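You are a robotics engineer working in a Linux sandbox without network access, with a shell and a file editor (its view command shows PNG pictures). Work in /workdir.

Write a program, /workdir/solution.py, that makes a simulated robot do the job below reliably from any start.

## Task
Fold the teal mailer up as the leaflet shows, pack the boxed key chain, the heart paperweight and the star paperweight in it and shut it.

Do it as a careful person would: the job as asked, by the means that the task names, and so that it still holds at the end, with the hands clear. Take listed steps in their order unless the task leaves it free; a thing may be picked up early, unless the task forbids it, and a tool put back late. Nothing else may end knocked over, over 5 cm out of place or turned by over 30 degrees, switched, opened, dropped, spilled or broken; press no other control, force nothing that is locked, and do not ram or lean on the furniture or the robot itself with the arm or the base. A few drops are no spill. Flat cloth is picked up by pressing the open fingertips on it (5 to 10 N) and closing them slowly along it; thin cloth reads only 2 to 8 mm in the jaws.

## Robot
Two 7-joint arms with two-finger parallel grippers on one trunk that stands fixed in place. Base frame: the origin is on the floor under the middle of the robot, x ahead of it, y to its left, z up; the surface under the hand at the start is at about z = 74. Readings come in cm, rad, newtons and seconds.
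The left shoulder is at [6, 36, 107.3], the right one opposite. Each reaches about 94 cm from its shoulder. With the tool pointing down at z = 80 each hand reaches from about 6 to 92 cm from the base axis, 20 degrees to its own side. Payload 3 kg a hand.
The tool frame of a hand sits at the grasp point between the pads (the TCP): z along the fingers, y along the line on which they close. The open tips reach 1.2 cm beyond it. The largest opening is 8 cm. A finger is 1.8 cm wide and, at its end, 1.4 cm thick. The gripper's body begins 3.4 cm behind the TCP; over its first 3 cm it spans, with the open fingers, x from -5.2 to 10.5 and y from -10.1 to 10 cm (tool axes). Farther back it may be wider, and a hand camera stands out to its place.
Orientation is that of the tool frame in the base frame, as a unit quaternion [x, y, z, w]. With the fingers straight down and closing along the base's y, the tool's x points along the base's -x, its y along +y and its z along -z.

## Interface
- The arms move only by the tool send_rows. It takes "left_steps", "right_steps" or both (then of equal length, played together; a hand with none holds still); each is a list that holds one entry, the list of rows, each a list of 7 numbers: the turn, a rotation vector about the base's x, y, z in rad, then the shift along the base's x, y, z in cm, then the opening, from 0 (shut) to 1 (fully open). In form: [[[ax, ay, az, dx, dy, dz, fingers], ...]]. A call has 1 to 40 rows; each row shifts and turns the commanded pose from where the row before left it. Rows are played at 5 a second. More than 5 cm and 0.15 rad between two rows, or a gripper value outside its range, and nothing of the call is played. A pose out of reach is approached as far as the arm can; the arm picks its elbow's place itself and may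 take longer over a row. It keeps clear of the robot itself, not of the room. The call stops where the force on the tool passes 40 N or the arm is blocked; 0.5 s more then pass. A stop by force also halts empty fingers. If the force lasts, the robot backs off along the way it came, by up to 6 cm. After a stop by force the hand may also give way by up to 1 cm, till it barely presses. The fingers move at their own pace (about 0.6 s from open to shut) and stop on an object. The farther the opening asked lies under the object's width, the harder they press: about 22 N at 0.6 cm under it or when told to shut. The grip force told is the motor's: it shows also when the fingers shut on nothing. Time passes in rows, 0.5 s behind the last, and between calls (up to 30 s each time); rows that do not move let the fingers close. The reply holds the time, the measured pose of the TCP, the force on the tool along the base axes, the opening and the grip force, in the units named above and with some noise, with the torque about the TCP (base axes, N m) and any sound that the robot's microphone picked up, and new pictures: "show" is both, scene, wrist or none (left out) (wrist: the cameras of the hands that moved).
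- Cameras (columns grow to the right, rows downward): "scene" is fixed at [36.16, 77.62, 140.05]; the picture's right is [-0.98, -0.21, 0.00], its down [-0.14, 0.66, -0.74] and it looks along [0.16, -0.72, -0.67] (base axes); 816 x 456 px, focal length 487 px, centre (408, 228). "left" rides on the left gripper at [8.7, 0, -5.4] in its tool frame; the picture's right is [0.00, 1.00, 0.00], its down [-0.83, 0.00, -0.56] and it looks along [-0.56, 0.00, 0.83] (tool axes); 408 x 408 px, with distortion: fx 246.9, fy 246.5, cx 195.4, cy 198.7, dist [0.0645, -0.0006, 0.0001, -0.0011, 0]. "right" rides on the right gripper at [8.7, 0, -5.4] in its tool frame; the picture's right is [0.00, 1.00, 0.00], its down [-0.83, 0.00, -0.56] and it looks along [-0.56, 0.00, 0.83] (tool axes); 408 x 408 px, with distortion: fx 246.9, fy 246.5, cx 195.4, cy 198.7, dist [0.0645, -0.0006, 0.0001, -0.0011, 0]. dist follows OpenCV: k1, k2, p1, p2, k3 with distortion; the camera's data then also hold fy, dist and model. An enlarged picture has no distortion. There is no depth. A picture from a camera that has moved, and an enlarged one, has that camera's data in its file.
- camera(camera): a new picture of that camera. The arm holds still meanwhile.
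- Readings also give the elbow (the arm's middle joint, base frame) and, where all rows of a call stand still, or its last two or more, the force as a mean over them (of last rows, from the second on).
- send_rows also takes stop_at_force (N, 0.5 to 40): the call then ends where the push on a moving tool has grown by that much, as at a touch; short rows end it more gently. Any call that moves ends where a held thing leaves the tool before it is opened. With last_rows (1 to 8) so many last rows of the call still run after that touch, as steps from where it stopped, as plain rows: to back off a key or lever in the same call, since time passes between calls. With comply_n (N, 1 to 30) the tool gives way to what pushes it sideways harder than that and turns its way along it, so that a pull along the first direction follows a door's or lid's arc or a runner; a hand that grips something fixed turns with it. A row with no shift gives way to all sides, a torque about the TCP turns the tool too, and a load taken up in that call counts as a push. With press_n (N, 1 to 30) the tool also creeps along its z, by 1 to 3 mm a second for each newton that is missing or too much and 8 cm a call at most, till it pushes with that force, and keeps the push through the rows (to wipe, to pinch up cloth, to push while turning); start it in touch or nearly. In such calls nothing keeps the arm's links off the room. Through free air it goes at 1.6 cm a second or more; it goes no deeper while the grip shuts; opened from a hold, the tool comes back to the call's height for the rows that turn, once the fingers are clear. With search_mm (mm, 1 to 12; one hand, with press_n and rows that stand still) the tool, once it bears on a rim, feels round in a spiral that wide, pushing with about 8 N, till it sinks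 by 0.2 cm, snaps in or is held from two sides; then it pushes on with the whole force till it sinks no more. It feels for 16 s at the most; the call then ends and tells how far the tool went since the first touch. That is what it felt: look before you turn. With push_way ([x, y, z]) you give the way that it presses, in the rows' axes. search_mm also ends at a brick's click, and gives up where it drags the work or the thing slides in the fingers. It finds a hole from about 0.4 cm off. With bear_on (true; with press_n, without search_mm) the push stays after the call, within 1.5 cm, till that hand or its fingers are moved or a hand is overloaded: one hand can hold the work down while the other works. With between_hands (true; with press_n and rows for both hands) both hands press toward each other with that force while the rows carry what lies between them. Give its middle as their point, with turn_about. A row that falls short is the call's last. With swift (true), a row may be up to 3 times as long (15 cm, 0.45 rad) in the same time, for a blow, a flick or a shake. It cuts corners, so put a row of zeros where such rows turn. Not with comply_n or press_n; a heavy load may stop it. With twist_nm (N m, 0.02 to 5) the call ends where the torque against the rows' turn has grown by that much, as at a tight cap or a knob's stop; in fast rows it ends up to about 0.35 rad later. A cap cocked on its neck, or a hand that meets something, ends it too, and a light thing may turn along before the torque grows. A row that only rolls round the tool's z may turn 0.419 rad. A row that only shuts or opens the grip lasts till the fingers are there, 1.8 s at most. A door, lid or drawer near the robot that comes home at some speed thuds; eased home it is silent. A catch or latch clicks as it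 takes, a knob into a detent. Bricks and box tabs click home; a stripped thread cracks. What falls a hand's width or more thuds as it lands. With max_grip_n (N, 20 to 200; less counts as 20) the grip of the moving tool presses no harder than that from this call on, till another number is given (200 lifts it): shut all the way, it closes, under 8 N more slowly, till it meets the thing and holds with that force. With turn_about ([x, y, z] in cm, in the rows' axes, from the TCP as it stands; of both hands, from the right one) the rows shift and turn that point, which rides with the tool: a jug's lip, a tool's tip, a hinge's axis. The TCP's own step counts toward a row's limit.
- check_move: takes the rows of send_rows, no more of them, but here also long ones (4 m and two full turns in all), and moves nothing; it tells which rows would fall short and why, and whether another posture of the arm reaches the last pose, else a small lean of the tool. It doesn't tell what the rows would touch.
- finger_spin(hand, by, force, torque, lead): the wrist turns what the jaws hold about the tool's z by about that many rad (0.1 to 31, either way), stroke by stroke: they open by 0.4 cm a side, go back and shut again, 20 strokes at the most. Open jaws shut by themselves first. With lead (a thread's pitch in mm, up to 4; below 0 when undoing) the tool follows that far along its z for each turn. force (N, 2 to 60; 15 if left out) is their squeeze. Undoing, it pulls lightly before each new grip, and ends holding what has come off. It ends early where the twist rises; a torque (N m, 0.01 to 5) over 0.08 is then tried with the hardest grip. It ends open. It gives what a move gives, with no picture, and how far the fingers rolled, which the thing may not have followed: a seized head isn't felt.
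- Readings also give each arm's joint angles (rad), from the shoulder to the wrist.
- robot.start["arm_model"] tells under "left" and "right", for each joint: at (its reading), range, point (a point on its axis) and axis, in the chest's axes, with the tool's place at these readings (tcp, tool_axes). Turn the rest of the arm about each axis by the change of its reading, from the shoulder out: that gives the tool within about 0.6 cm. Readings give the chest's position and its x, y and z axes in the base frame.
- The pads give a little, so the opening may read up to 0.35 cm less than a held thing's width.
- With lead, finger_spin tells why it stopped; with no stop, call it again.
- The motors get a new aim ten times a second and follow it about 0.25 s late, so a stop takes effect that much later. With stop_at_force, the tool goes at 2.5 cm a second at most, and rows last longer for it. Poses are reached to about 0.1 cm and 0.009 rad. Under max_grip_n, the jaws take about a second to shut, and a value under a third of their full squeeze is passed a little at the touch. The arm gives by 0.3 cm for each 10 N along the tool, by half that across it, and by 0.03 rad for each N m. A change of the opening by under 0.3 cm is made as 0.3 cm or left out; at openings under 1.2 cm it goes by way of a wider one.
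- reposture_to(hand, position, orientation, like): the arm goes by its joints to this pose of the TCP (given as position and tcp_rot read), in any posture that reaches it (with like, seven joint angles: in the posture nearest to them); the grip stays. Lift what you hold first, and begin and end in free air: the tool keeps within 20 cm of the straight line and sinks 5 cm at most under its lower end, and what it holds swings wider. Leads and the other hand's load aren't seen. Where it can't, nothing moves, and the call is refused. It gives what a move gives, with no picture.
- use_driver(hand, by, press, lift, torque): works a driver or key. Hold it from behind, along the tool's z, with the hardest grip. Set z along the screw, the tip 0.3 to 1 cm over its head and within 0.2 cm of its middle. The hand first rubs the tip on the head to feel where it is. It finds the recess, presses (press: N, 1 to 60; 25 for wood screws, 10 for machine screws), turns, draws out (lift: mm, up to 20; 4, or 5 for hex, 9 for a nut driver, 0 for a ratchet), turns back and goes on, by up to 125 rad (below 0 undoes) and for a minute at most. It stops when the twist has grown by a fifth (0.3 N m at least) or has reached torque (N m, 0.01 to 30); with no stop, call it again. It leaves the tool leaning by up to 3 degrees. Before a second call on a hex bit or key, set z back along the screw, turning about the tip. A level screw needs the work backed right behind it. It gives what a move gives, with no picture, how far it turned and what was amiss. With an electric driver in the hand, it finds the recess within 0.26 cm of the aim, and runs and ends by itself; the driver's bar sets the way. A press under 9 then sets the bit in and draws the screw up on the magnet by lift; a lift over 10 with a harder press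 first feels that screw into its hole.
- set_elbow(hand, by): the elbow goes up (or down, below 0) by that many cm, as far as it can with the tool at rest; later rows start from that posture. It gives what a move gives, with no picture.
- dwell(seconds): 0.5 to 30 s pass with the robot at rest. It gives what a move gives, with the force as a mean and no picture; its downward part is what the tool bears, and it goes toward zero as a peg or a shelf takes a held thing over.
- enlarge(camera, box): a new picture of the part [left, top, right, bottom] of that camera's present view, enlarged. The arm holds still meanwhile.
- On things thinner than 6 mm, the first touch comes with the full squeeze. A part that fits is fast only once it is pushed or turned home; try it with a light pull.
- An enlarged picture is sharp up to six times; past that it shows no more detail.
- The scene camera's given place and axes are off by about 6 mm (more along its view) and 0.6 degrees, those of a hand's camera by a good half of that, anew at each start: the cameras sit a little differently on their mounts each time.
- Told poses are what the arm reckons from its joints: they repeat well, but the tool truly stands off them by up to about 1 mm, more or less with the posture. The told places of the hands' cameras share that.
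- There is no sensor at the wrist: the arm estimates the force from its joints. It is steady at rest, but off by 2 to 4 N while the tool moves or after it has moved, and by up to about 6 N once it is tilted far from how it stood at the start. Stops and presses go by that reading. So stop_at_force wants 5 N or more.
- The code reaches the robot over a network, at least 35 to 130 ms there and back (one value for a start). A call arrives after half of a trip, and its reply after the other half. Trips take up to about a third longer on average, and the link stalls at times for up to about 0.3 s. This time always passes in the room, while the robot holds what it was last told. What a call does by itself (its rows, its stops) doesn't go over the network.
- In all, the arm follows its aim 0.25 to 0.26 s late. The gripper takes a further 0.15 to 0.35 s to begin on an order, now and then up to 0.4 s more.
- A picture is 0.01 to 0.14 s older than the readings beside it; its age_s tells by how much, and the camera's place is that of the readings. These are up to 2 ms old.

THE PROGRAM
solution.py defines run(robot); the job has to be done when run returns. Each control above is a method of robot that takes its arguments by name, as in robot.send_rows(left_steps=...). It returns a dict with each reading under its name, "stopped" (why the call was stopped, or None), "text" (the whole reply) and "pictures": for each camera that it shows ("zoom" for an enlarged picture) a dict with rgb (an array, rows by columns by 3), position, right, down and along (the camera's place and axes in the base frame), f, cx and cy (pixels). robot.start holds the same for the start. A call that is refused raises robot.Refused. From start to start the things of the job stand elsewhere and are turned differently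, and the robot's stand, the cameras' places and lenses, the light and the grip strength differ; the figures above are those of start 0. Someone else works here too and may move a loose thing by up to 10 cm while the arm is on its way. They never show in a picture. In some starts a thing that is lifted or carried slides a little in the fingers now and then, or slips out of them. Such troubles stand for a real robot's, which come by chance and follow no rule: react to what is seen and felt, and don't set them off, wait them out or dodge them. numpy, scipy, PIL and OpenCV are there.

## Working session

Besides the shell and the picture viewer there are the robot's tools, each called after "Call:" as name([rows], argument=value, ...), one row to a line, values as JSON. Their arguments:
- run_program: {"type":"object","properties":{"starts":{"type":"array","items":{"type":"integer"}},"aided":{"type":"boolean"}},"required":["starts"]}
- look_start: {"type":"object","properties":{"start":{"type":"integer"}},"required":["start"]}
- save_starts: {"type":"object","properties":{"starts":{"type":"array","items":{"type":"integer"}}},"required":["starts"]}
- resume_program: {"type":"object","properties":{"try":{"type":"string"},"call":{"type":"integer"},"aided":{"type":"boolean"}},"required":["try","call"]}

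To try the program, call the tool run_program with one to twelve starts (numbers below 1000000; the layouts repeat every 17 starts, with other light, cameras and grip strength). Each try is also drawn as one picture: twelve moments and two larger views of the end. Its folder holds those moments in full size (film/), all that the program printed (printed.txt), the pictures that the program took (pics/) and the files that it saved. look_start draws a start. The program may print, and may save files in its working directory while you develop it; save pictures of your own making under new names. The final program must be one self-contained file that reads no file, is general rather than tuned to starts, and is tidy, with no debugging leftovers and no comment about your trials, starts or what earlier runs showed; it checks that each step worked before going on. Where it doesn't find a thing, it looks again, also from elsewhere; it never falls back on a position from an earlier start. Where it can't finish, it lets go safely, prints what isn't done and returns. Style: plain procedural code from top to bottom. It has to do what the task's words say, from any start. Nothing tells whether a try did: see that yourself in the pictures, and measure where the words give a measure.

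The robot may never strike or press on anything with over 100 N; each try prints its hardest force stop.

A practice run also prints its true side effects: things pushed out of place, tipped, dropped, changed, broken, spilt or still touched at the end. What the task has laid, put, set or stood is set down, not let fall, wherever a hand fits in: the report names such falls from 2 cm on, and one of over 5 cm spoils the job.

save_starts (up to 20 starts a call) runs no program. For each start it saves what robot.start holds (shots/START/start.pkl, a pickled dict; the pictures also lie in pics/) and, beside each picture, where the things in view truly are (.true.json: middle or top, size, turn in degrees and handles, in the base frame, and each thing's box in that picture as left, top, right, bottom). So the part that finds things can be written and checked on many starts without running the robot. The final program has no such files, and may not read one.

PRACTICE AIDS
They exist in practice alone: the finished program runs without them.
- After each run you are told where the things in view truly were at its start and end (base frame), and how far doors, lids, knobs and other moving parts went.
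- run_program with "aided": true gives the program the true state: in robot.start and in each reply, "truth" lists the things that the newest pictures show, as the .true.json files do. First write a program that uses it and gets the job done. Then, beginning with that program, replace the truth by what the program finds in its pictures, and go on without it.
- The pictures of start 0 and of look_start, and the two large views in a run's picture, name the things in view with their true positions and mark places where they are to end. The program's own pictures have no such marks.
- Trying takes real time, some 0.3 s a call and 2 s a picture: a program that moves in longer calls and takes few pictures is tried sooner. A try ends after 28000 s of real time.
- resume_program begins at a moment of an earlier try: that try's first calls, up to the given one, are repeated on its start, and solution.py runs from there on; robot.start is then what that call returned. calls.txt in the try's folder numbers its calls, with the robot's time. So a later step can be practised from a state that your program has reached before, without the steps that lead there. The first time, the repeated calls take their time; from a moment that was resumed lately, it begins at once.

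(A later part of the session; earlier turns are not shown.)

```bash
cd /workdir; ls; ls dev; wc -l dev/*.py
```

```text
dev
pics
runs
shots
solution.py
start0
tmp
core.py
e1.py
e10.py
e11.py
e12.py
e13.py
e14.py
e15.py
e16.py
e17.py
e2.py
e3.py
e4.py
e5.py
e6.py
e7.py
e8.py
e9.py
fold.py
k1.py
layouts.py
lib.py
m1.py
m2.py
m3.py
mk.sh
ortho.py
sheet.py
sides.py
sim.py
t1.py
t2.py
t3.py
t4.py
t5.py
t6.py
t7.py
t8.py
  158 dev/core.py
   22 dev/e1.py
   34 dev/e10.py
   38 dev/e11.py
   34 dev/e12.py
   18 dev/e13.py
   30 dev/e14.py
   19 dev/e15.py
   10 dev/e16.py
   10 dev/e17.py
   31 dev/e2.py
   28 dev/e3.py
   35 dev/e4.py
   34 dev/e5.py
   33 dev/e6.py
   25 dev/e7.py
   29 dev/e8.py
   27 dev/e9.py
  129 dev/fold.py
   13 dev/k1.py
   24 dev/layouts.py
  173 dev/lib.py
   22 dev/m1.py
   14 dev/m2.py
   16 dev/m3.py
   16 dev/ortho.py
   18 dev/sheet.py
   89 dev/sides.py
  216 dev/sim.py
    6 dev/t1.py
   24 dev/t2.py
   17 dev/t3.py
    4 dev/t4.py
    5 dev/t5.py
    5 dev/t6.py
    6 dev/t7.py
    2 dev/t8.py
 1414 total
```

```bash
cd /workdir/dev; cat core.py fold.py
```

```text
from types import SimpleNamespace

import cv2
import numpy as np
from scipy.spatial.transform import Rotation

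HAND = {-1: 'left', 1: 'right'}
X, Y, Z = np.eye(3)
TABLE = 74.0
HALF = 0.145

job = SimpleNamespace()


class Failed(Exception):
    """A step did not work and cannot be made good."""


def unit(v):
    return np.asarray(v, float) / np.linalg.norm(v)


def sin(degrees):
    return np.sin(np.radians(degrees))


def cos(degrees):
    return np.cos(np.radians(degrees))


def turn(axis, degrees):
    return Rotation.from_rotvec(unit(axis) * np.radians(degrees)).as_matrix()


def tool(along, camera):
    """Tool axes with the fingers pointing along one way and the camera on the given side."""
    z = unit(along)
    x = unit(camera - z * (z @ camera))
    return np.column_stack([x, np.cross(z, x), z])


def vec(*parts):
    return np.array(parts, float)


def note(reply):
    job.calls = getattr(job, 'calls', 0) + 1
    job.reading.update(reply)
    for line in reply.get('text', '').split('\n'):
        if any(w in line for w in ('click', 'sound', 'heard', 'thud')): print('   ', line[:150])
    return reply


def measured(side):
    name = HAND[side]
    return vec(*job.reading[name + '_position']), Rotation.from_quat(job.reading[name + '_tcp_rot']).as_matrix()


def width(side):
    return job.reading[HAND[side] + '_grip_width']


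def aim_of(side):
    """The commanded pose of a hand in the mailer's frame."""
    place, axes, _ = job.aim[side]
    return job.axes.T @ (place - job.origin), job.axes.T @ axes


def step(side, place=None, axes=None, opening=None, pace=4.0, rows=1):
    """One leg of a hand's way, given in the mailer's frame; pace is in cm a row."""
    return [{side: (None if place is None else job.origin + job.axes @ place,
                    None if axes is None else job.axes @ axes, opening, pace, rows)}]


def both(first, second):
    """Two ways played at the same time, leg by leg."""
    count = max(len(first), len(second))
    return [{**a, **b} for a, b in zip(first + [{}] * count, second + [{}] * count)][:count]


def move(legs):
    """Play the legs; tells whether they all ran without a stop."""
    sides = {side for leg in legs for side in leg}
    rows = {side: [] for side in sides}
    for leg in legs:
        change, count = {}, 1
        for side in sides:
            place, axes, opening = job.aim[side]
            to_place, to_axes, to_opening, pace, least = leg.get(side, (None, None, None, 1, 1))
            job.aim[side] = (place if to_place is None else to_place, axes if to_axes is None else to_axes,
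                             opening if to_opening is None else to_opening)
            spin, shift = Rotation.from_matrix(job.aim[side][1] @ axes.T).as_rotvec(), job.aim[side][0] - place
            change[side] = np.concatenate([spin, shift])
            count = max(count, least, int(np.ceil(max(np.linalg.norm(shift) / pace, np.linalg.norm(spin) / 0.145) - 1e-6)))
        for side in sides:
            rows[side] += [[*map(float, change[side] / count), float(np.clip(job.aim[side][2] / 8, 0, 1))]] * count
    total = len(rows[side])
    size = int(np.ceil(total / np.ceil(total / 40)))
    for first in range(0, total, size):
        reply = note(job.robot.send_rows(**{HAND[side] + '_steps': [rows[side][first:first + size]] for side in sides}))
        watch()
        if reply['stopped']:
            print('stopped:', reply['stopped'])
            for side in HAND:
                job.aim[side] = (*measured(side), job.aim[side][2])
            tell('STOP'); raise Failed('stop')
    for side in sides:
        if np.linalg.norm(measured(side)[0] - job.aim[side][0]) > 1.7:
            print('the', HAND[side], 'hand fell short', reply['text'][reply['text'].find('chest axes'):][60:500])
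            job.aim[side] = (*measured(side), job.aim[side][2])
            tell('SHORT'); raise Failed('short')
    return True


def begin(robot):
    job.robot, job.reading, job.truth = robot, dict(robot.start), {}
    job.aim = {side: (*measured(side), 0 if width(side) < 1.2 and job.reading[HAND[side] + '_gripper_force'] > 15 else width(side)) for side in HAND}
    watch()


def watch():
    for t in job.reading.pop('truth', None) or []:
        job.truth[t['name'].replace('teal mailer ', '')] = t


def locate():
    for c in ('scene', 'left', 'right'):
        if 'teal mailer' not in job.truth:
            note(job.robot.camera(camera=c)); watch()
    m = job.truth['teal mailer']
    job.origin, job.axes = vec(*m['centre'][:2], TABLE), turn(Z, m['yaw'])


def relocate():
    m = job.truth['teal mailer']
    job.origin = job.origin + job.axes @ X * (job.axes.T @ (vec(*m['centre']) - job.origin))[0]


SHORT = {'front wall': 'F', 'back wall': 'B', 'lid': 'lid', 'tuck flap': 'tuck', 'front ear': 'fe', 'back ear': 'be', 'lid wing': 'w', 'outer wall': 'o', 'wall top': 't', 'inner wall': 'i'}


def tell(tag, cams=('scene',), **view):
    sim = type(job.robot).__module__ == 'sim'
    if not sim:
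        for c in cams:
            note(job.robot.camera(camera=c)); watch()
    m = job.truth['teal mailer']
    d = job.axes.T @ (vec(*m['centre']) - job.origin)
    yaw = (m['yaw'] - np.degrees(np.arctan2(job.axes[1, 0], job.axes[0, 0])) + 180) % 360 - 180
    name = lambda n: SHORT.get(n) or n[0] + SHORT[n.split(' ', 1)[1]]
    now = {name(n): t['now'] for n, t in job.truth.items() if 'now' in t}
    old = getattr(job, 'told', {})
    ch = {n: a for n, a in now.items() if abs(a - old.get(n, 0)) > 1.5}
    job.told = {**old, **ch}
    F = ' '.join('%s %s w%.2f' % (HAND[s][0].upper(), ','.join('%.0f' % f for f in job.axes.T @ job.reading[HAND[s] + '_ft_force']), width(s)) for s in HAND)
    print('#%d' % getattr(job, 'calls', 0), '%3.0f %s: d %.1f,%.1f,%.1f %.0f/%d |' % (job.reading['time_s'], tag, *d, yaw, m['tilt']), ' '.join('%s%.0f' % x for x in ch.items()), '|', F, job.robot.report() if sim else '')
    if sim and getattr(job.robot, 'film', False):
        job.robot.snap(tag, **{**job.robot.view, **view})


def lid_frame(wall, lid):
    """Origin on the lid's crease and the lid's axes: across it, along it and its inner normal."""
    return vec(0, 6.15 + 7.29 * cos(wall), HALF + 7.29 * sin(wall)), turn(X, wall + lid)


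def wing_pose(side, wall, lid, wing, reach=5.9):
    """The pinch on a wing's tip."""
    origin, axes = lid_frame(wall, lid)
    out = axes @ vec(side * cos(wing), 0, sin(wing))
    return origin + axes @ vec(side * 8.68, 7.2, 0) + out * reach, tool(-out, axes[:, 1] * job.camera)


def between(keys, count):
    """Evenly spaced values from key to key."""
    keys = np.array(keys, float)
    return [a + (b - a) * k / count for a, b in zip(keys, keys[1:]) for k in range(1, count + 1)]


def prise_wing(side):
    """Squeeze the wing against a fingertip that stands on the lid, and tilt the hand: the crease takes a set."""
    out, hinge = side * X, vec(side * 8.68, 20.6, HALF)
    gap, axis = 5.77, np.cross(side * X, Z)
    axes = turn(axis, -1.6) @ tool(-Z, Y * job.camera)
    touch = hinge + out * (6.17 - gap / 2) + Z * 1.185
    pressed = touch - Z * 0.65
    move(step(side, touch + Z * 3, axes, gap + 1.4) + step(side, touch + Z * 0.7, pace=1.5) + step(side, touch, pace=0.25, rows=4))
    move(step(side, opening=gap, rows=2))
    move(step(side, pressed, pace=0.3))
    move(step(side, opening=gap - 0.42, rows=2))
    pivot = pressed - turn(axis, -1.6) @ (out * (width(side) / 2 + 1.4) + Z * 1.2)
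    legs = []
    for angle in np.linspace(0, 35, 13)[1:]:
        tilt = turn(axis, angle)
        place = pivot + tilt @ (pressed - pivot) - Z * 0.15 * min(1, angle / 10)
        legs += step(side, place, tilt @ axes)
    move(legs + step(side, rows=3) + step(side, place + Z * 0.85, pace=0.3))
    move(step(side, opening=gap + 1.5, rows=3) + step(side, place + Z * 5, pace=1.5))


def hook_wing(side, angle):
    """Slip a finger under the raised wing and pinch it."""
    out = side * X
    edge = vec(side * 8.68, 20.6, 0) + 6.37 * (out * cos(angle) + Z * sin(angle))
    place, axes = wing_pose(side, 0, 0, 57, 6.07)
    along, under = -axes[:, 2], out * sin(57) - Z * cos(57)
    depth = min(1.5, (edge[2] - 0.2 - 1.4 * cos(57)) / sin(57))
    ready = edge + along * (1.2 - depth) - under * 1.35
    move(step(side, ready + out * 3 + Z * 4, axes, 3) + step(side, ready + out * 1.5, pace=1.5) + step(side, ready, pace=0.8, rows=3))
    move(step(side, ready - under * 0.6, opening=0, rows=4) + step(side, place, pace=0.7) + step(side, *wing_pose(side, 0, 0, 65, 6.07)))


def drag(side, origin, yaw):
    """Turn the blank about its middle until the lid points away from the robot."""
    place, axes = aim_of(side)
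    middle, start = job.origin + job.axes @ (9 * Y), np.degrees(np.arctan2(job.axes[1, 0], job.axes[0, 0]))
    goal = origin + turn(Z, yaw) @ (9 * Y)
    legs = []
    for part in np.linspace(0, 1, 3 + int(abs(yaw - start) / 6))[1:]:
        job.axes = turn(Z, start + (yaw - start) * part)
        job.origin = middle + (goal - middle) * part - job.axes @ (9 * Y)
        legs += step(side, place, axes, pace=2.5)
    move(legs)


def wall_pinch(side, angle, reach):
    out = vec(0, -cos(angle), sin(angle))
    return vec(side * 2.8, -6.15, HALF) + out * reach, tool(-out + side * X * 0.25 * (angle - 52) / 70, -side * X)


def crease_front(side):
    """The hand on the wing lifts the blank, so that the other one can take the front wall and fold it."""
    other = -side
    place, axes = aim_of(side)
    lifted = step(side, place + Z * 3.4, turn(X, -5) @ axes, pace=1)
    _, down = wall_pinch(side, 52, 0)
    along, under = vec(0, -cos(52), sin(52)), vec(0, -sin(52), -cos(52))
    ready = vec(side * 2.8, -13.5, 3.6) - along - under * 1.9
    move(both(lifted, step(other, ready - Y * 3.5 + Z * 5, down, 4)))
    move(step(other, ready - Y * 3, pace=2) + step(other, ready, pace=1) + step(side, place, axes, pace=1)); tell('lowered')
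    move(step(other, ready - under * 0.5 + Y * 0.7, opening=0, rows=4) + step(other, *wall_pinch(side, 52, 6.5), pace=0.7)); tell('pinched')
    legs = []
    for angle, in between([[52], [122]], 8):
        legs += step(other, *wall_pinch(side, angle, 6.5))
    move(legs); tell('122')

    def press(angle, lean, opening=3):
        axes = turn(X, -lean) @ tool(-Z + side * X * 0.25, -side * X)
        edge = vec(side * 2.8, -6.15, HALF) + turn(X, -angle) @ vec(0, -5.5, -HALF)
        return step(other, edge + turn(X, -lean) @ vec(0, opening / 2, 1.38), axes, opening, pace=1)

    move(press(122, 32) + step(other, rows=2) + sum((press(*key) for key in between([(122, 32), (140, 0)], 5)), [])); tell('140')
    for angle in (146, 152, 157, 162, 166):
        move(press(angle, 0)); tell('%d' % angle)
    move(step(other, rows=30)); tell('held')
    move(sum((press(*key) for key in between([(166, 0), (88, 0)], 8)), []) + step(other, vec(0, -5, 12))); tell('released')


def fold_back(side):
    """Raise the back wall by the wing and bend it well over, so that it stays up."""
    def way(*keys):
        poses = [wing_pose(side, *key, 6.07) for key in between(keys, 5)]
        return sum((step(side, place - Z * 0.1, axes, pace=1.8) for place, axes in poses), [])

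    move(way((0, 0, 65), (35, 0, 50), (75, -3, 30), (95, -40, 30), (115, -72, 30), (138, -100, 30)) + step(side, rows=15)); tell('138')
    move(way((138, -100, 30), (110, -76, 30), (80, -45, 33))); tell('80')
    place, axes = aim_of(side)
    move(step(side, opening=4, rows=3) + step(side, place - axes[:, 2] * 5)); tell('free')


def front_grip(side):
    return vec(side * 6.6, -6.5, 6.4), turn(X, 3) @ turn(Y, side * 14) @ tool(-Z, side * X)


def hold_front(side):
    """Pinch the front wall near its end and press the box on the table."""
    place, axes = front_grip(side)
    move(step(side, place + Z * 6, axes, 5) + step(side, place, pace=2) + step(side, opening=0, rows=4)
         + step(side, place - Z * 0.45, pace=0.25))


def release_front(side):
    place, axes = front_grip(side)
    move(step(side, place, pace=0.25) + step(side, opening=3, rows=4) + step(side, place + vec(side * 1.5, 0, 6)))


def hover(side):
    return step(side, vec(side * 18, -3, 17), turn(Y, side * 15) @ tool(-Z, -Y))
```

```bash
cd /workdir/dev; cat sides.py m1.py t8.py t3.py
```

```text
def ear_pusher(side, end, angle, wall, axes, height, reach=3.9):
    """Shut fingers against the outer face of an ear; end is -1 for the front one."""
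    up, inward = vec(0, end * cos(wall), sin(wall)), vec(0, -end * sin(wall), cos(wall))
    out, normal = side * X * cos(angle) + inward * sin(angle), side * X * sin(angle) - inward * cos(angle)
    thickness = np.abs(normal @ axes) @ (0.9, 1.5, 0)
    return vec(side * 9.5, end * 6.15, HALF) + up * height + out * reach + normal * (HALF + thickness), axes


def fold_front_ear(side):
    axes = turn(Y, side * 12) @ tool(-Z, -Y)
    place, _ = ear_pusher(side, -1, -62, 90, axes, 5.3)
    move(step(side, place + Z * 6, axes, 0) + step(side, place, pace=2)); tell('ear ready')
    legs = []
    for angle, in between([[-62], [162]], 12):
        legs += step(side, *ear_pusher(side, -1, angle, 90, axes, 5.3), pace=2)
    move(legs + step(side, rows=12)); tell('ear in')
    legs = []
    for angle, in between([[162], [85]], 4):
        legs += step(side, *ear_pusher(side, -1, angle, 90, axes, 5.3), pace=2)
    move(legs + step(side, vec(side * 16, -1, 10))); tell('ear free')


def back_hand(side, x, y, opening, pace=1.5, z=3.8):
    """From the side, jaws across the back wall; (x, y) is where the front finger's pad is."""
    return step(side, vec(side * x, y + opening / 2 + 0.3, z), turn(X, -2.5) @ turn(Y, side * 60) @ tool(-Z, -side * X), opening, pace)


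def fold_back_ear(side, opening):
    """Push the ear round with the front finger and squeeze it against the back wall."""
    move(back_hand(side, 22, 10.5, 0, 4, 9) + back_hand(side, 19, 10.5, 0, 3) + back_hand(side, 15.2, 10.5, 0)); tell('ear ready')
    move(back_hand(side, 15.2, 7, 0) + back_hand(side, 14, 4, 0)); tell('ear 40')
    move(back_hand(side, 12.4, 2.8, 6.5, 0.5) + step(side, rows=2) + back_hand(side, 9.5, 2.8, 6.5, 1)); tell('ear 100')
    move(back_hand(side, 7.9, 3.6, 5.5, 1)); tell('ear 130')
    move(back_hand(side, 7.9, 6.0 - opening * 0.8, opening, 0.4) + step(side, rows=10)); tell('ear squeezed')


def release_back(side):
    move(back_hand(side, 7.9, 4, 4, 0.5) + back_hand(side, 12.5, 3, 6, 2) + back_hand(side, 19, 3, 6, 4, 8)); tell('ear free')


def side_hand(side, x, z, lean, offset):
    """Jaws along the box's length, leaning outward; (x, z) is where the fingertips' line is, offset cm outward of their middle."""
    axes = turn(Y, side * lean) @ tool(-Z, -Y)
    return vec(side * x, -0.5, z) - axes[:, 2] * 1.2 - turn(Y, side * lean) @ X * side * offset, axes


def raise_side(side):
    """The other hand lifts the box, so that a finger gets under the side's end and can swing it up."""
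    other = -side
    place, axes = aim_of(other)

    def under(angle, lean):
        return side_hand(side, 9.82 + 14.9 * cos(angle) - 2.2 * sin(lean), HALF + 14.9 * sin(angle) - 2.2 * cos(lean), lean, 3.25)

    ready, lean = under(11, 30)
    move(step(side, ready + vec(side * 3.5, 0, 6), lean, 6.5))
    move(step(other, place + Z * 4.2, pace=0.7) + step(side, ready + side * X * 3, pace=2)); tell('lifted')
    move(step(side, ready, pace=1)); tell('under')
    move(both(step(side, *under(17, 30), rows=6), step(other, place + Z * 0.8, rows=6)) + step(other, place, pace=0.3)); tell('down')
    legs = []
    for key in between([(17, 30), (55, 28), (95, 0)], 6):
        legs += step(side, *under(*key), pace=2.5)
    move(legs + step(side, rows=8)); tell('upright')
    legs = []
    for key in between([(95, 0), (45, 15)], 4):
        legs += step(side, *under(*key))
    place, axes = under(45, 15)
    move(legs + step(side, place + Z * 4) + step(side, place + vec(side * 9, 0, 4), opening=3.3)); tell('let go')


def roll_side(side):
    """Bend the inner wall over with the inner finger while the outer finger backs the outer wall; then squeeze."""
    def bend(x, z, lean):
        return step(side, *side_hand(side, x, z, lean, -3.05), pace=1.2)

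    def straddle(z, opening):
        return step(side, *side_hand(side, 9.97, z, 0, max(opening, 0.94) / 2), opening, pace=0.3, rows=3)

    move(bend(21, 9.5, 15) + bend(14, 11.5, 15) + bend(9.5, 11.8, 15)); tell('90')
    move(bend(7.3, 11.3, 17) + bend(6.5, 9.8, 20) + bend(6.5, 7.9, 20)); tell('180')
    move(bend(5.5, 7.6, 20) + bend(5.3, 5.8, 8)); tell('240')
    move(bend(5.3, 3.6, 0)); tell('down')
    move(straddle(3.4, 2) + straddle(3.4, 1.3)); tell('w 1.3')
    move(straddle(3.4, 0) + step(side, rows=2)); tell('squeezed')
    move(straddle(2.8, 0)); tell('pressed')
    move(step(side, opening=2.5, rows=4)); tell('open')
    move(step(side, vec(side * 9.5, -0.5, 12), pace=2)); tell('off')


def run(robot):
    begin(robot); locate(); job.camera = -1; s = -1
    if robot.start['time_s'] < 5:
        move(step(s, vec(-12, 20, 12), tool(-Z, -Y))); tell('over')
        for k in range(2):
            locate(); prise_wing(s); tell('prise', ('scene', 'left'))
        locate(); hook_wing(s, job.truth['left lid wing']['now']); tell('hook'); locate()
        drag(s, vec(48, 17, 74), -90); tell('drag'); locate()
    crease_front(s); hold_front(-s); tell('holds'); fold_back(s); relocate()
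    move(hover(s))
    fold_front_ear(s); fold_back_ear(s, 0); move(back_hand(s, 7.9, 6, 0, .2, 3.4)); release_front(-s); tell('front free'); move(hover(-s))
    fold_back_ear(-s, 0); move(back_hand(-s, 7.9, 6, 0, .2, 3.3)); release_back(s); move(back_hand(-s, 7.9, 6, 0, .2, 3.0)); relocate()
    raise_side(s); roll_side(s)
    keep1()
    move(hover(s)); hold_front(s); tell('holds'); release_back(-s); move(hover(-s)); relocate()
    fold_front_ear(-s); raise_side(-s); roll_side(-s)


def keep1():
    pass
from t3 import *
g=prog('core','fold','sides','m1'); globals().update(g); r=resume(g,'dragged'); r.start['time_s']=30; run(r); keep(r,g,'side1')
import sys,time,pickle; sys.path.insert(0,'/workdir/dev')
import sim,numpy as np
def prog(*files):
    g={}; exec(compile(''.join(open(f'/workdir/dev/{f}.py').read() for f in files),'prog','exec'),g); return g
def keep(r,g,name):
    j=g['job']; pickle.dump((r.args,r.save(),{k:v for k,v in vars(j).items() if k!='robot'}),open(f'/workdir/tmp/{name}.pkl','wb'))
def resume(g,name,**kw):
    args,z,d=pickle.load(open(f'/workdir/tmp/{name}.pkl','rb')); r=new(**{**args,**kw}); r.load(z); vars(g['job']).update(d,robot=r); return r
def new(**kw):
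    r=sim.Robot(**kw); r.args=kw; r.film=True; r.view={}; return r
if __name__=='__main__':
    g=prog('core','fold'); globals().update(g); r=new(start=16); begin(r); locate(); job.camera=-1; s=-1
    move(step(s,vec(-12,20,12),tool(-Z,-Y)))
    for k in range(2): locate(); prise_wing(s); tell('prise')
    locate(); hook_wing(s,job.truth['left lid wing']['now']); tell('hook'); locate()
    drag(s,vec(48,17,74),-90); tell('drag'); locate(); keep(r,g,'dragged'); r.frames=[]
    fold_front(s); fold_back(s); keep(r,g,'walls'); r.sheet(cols=4)
```

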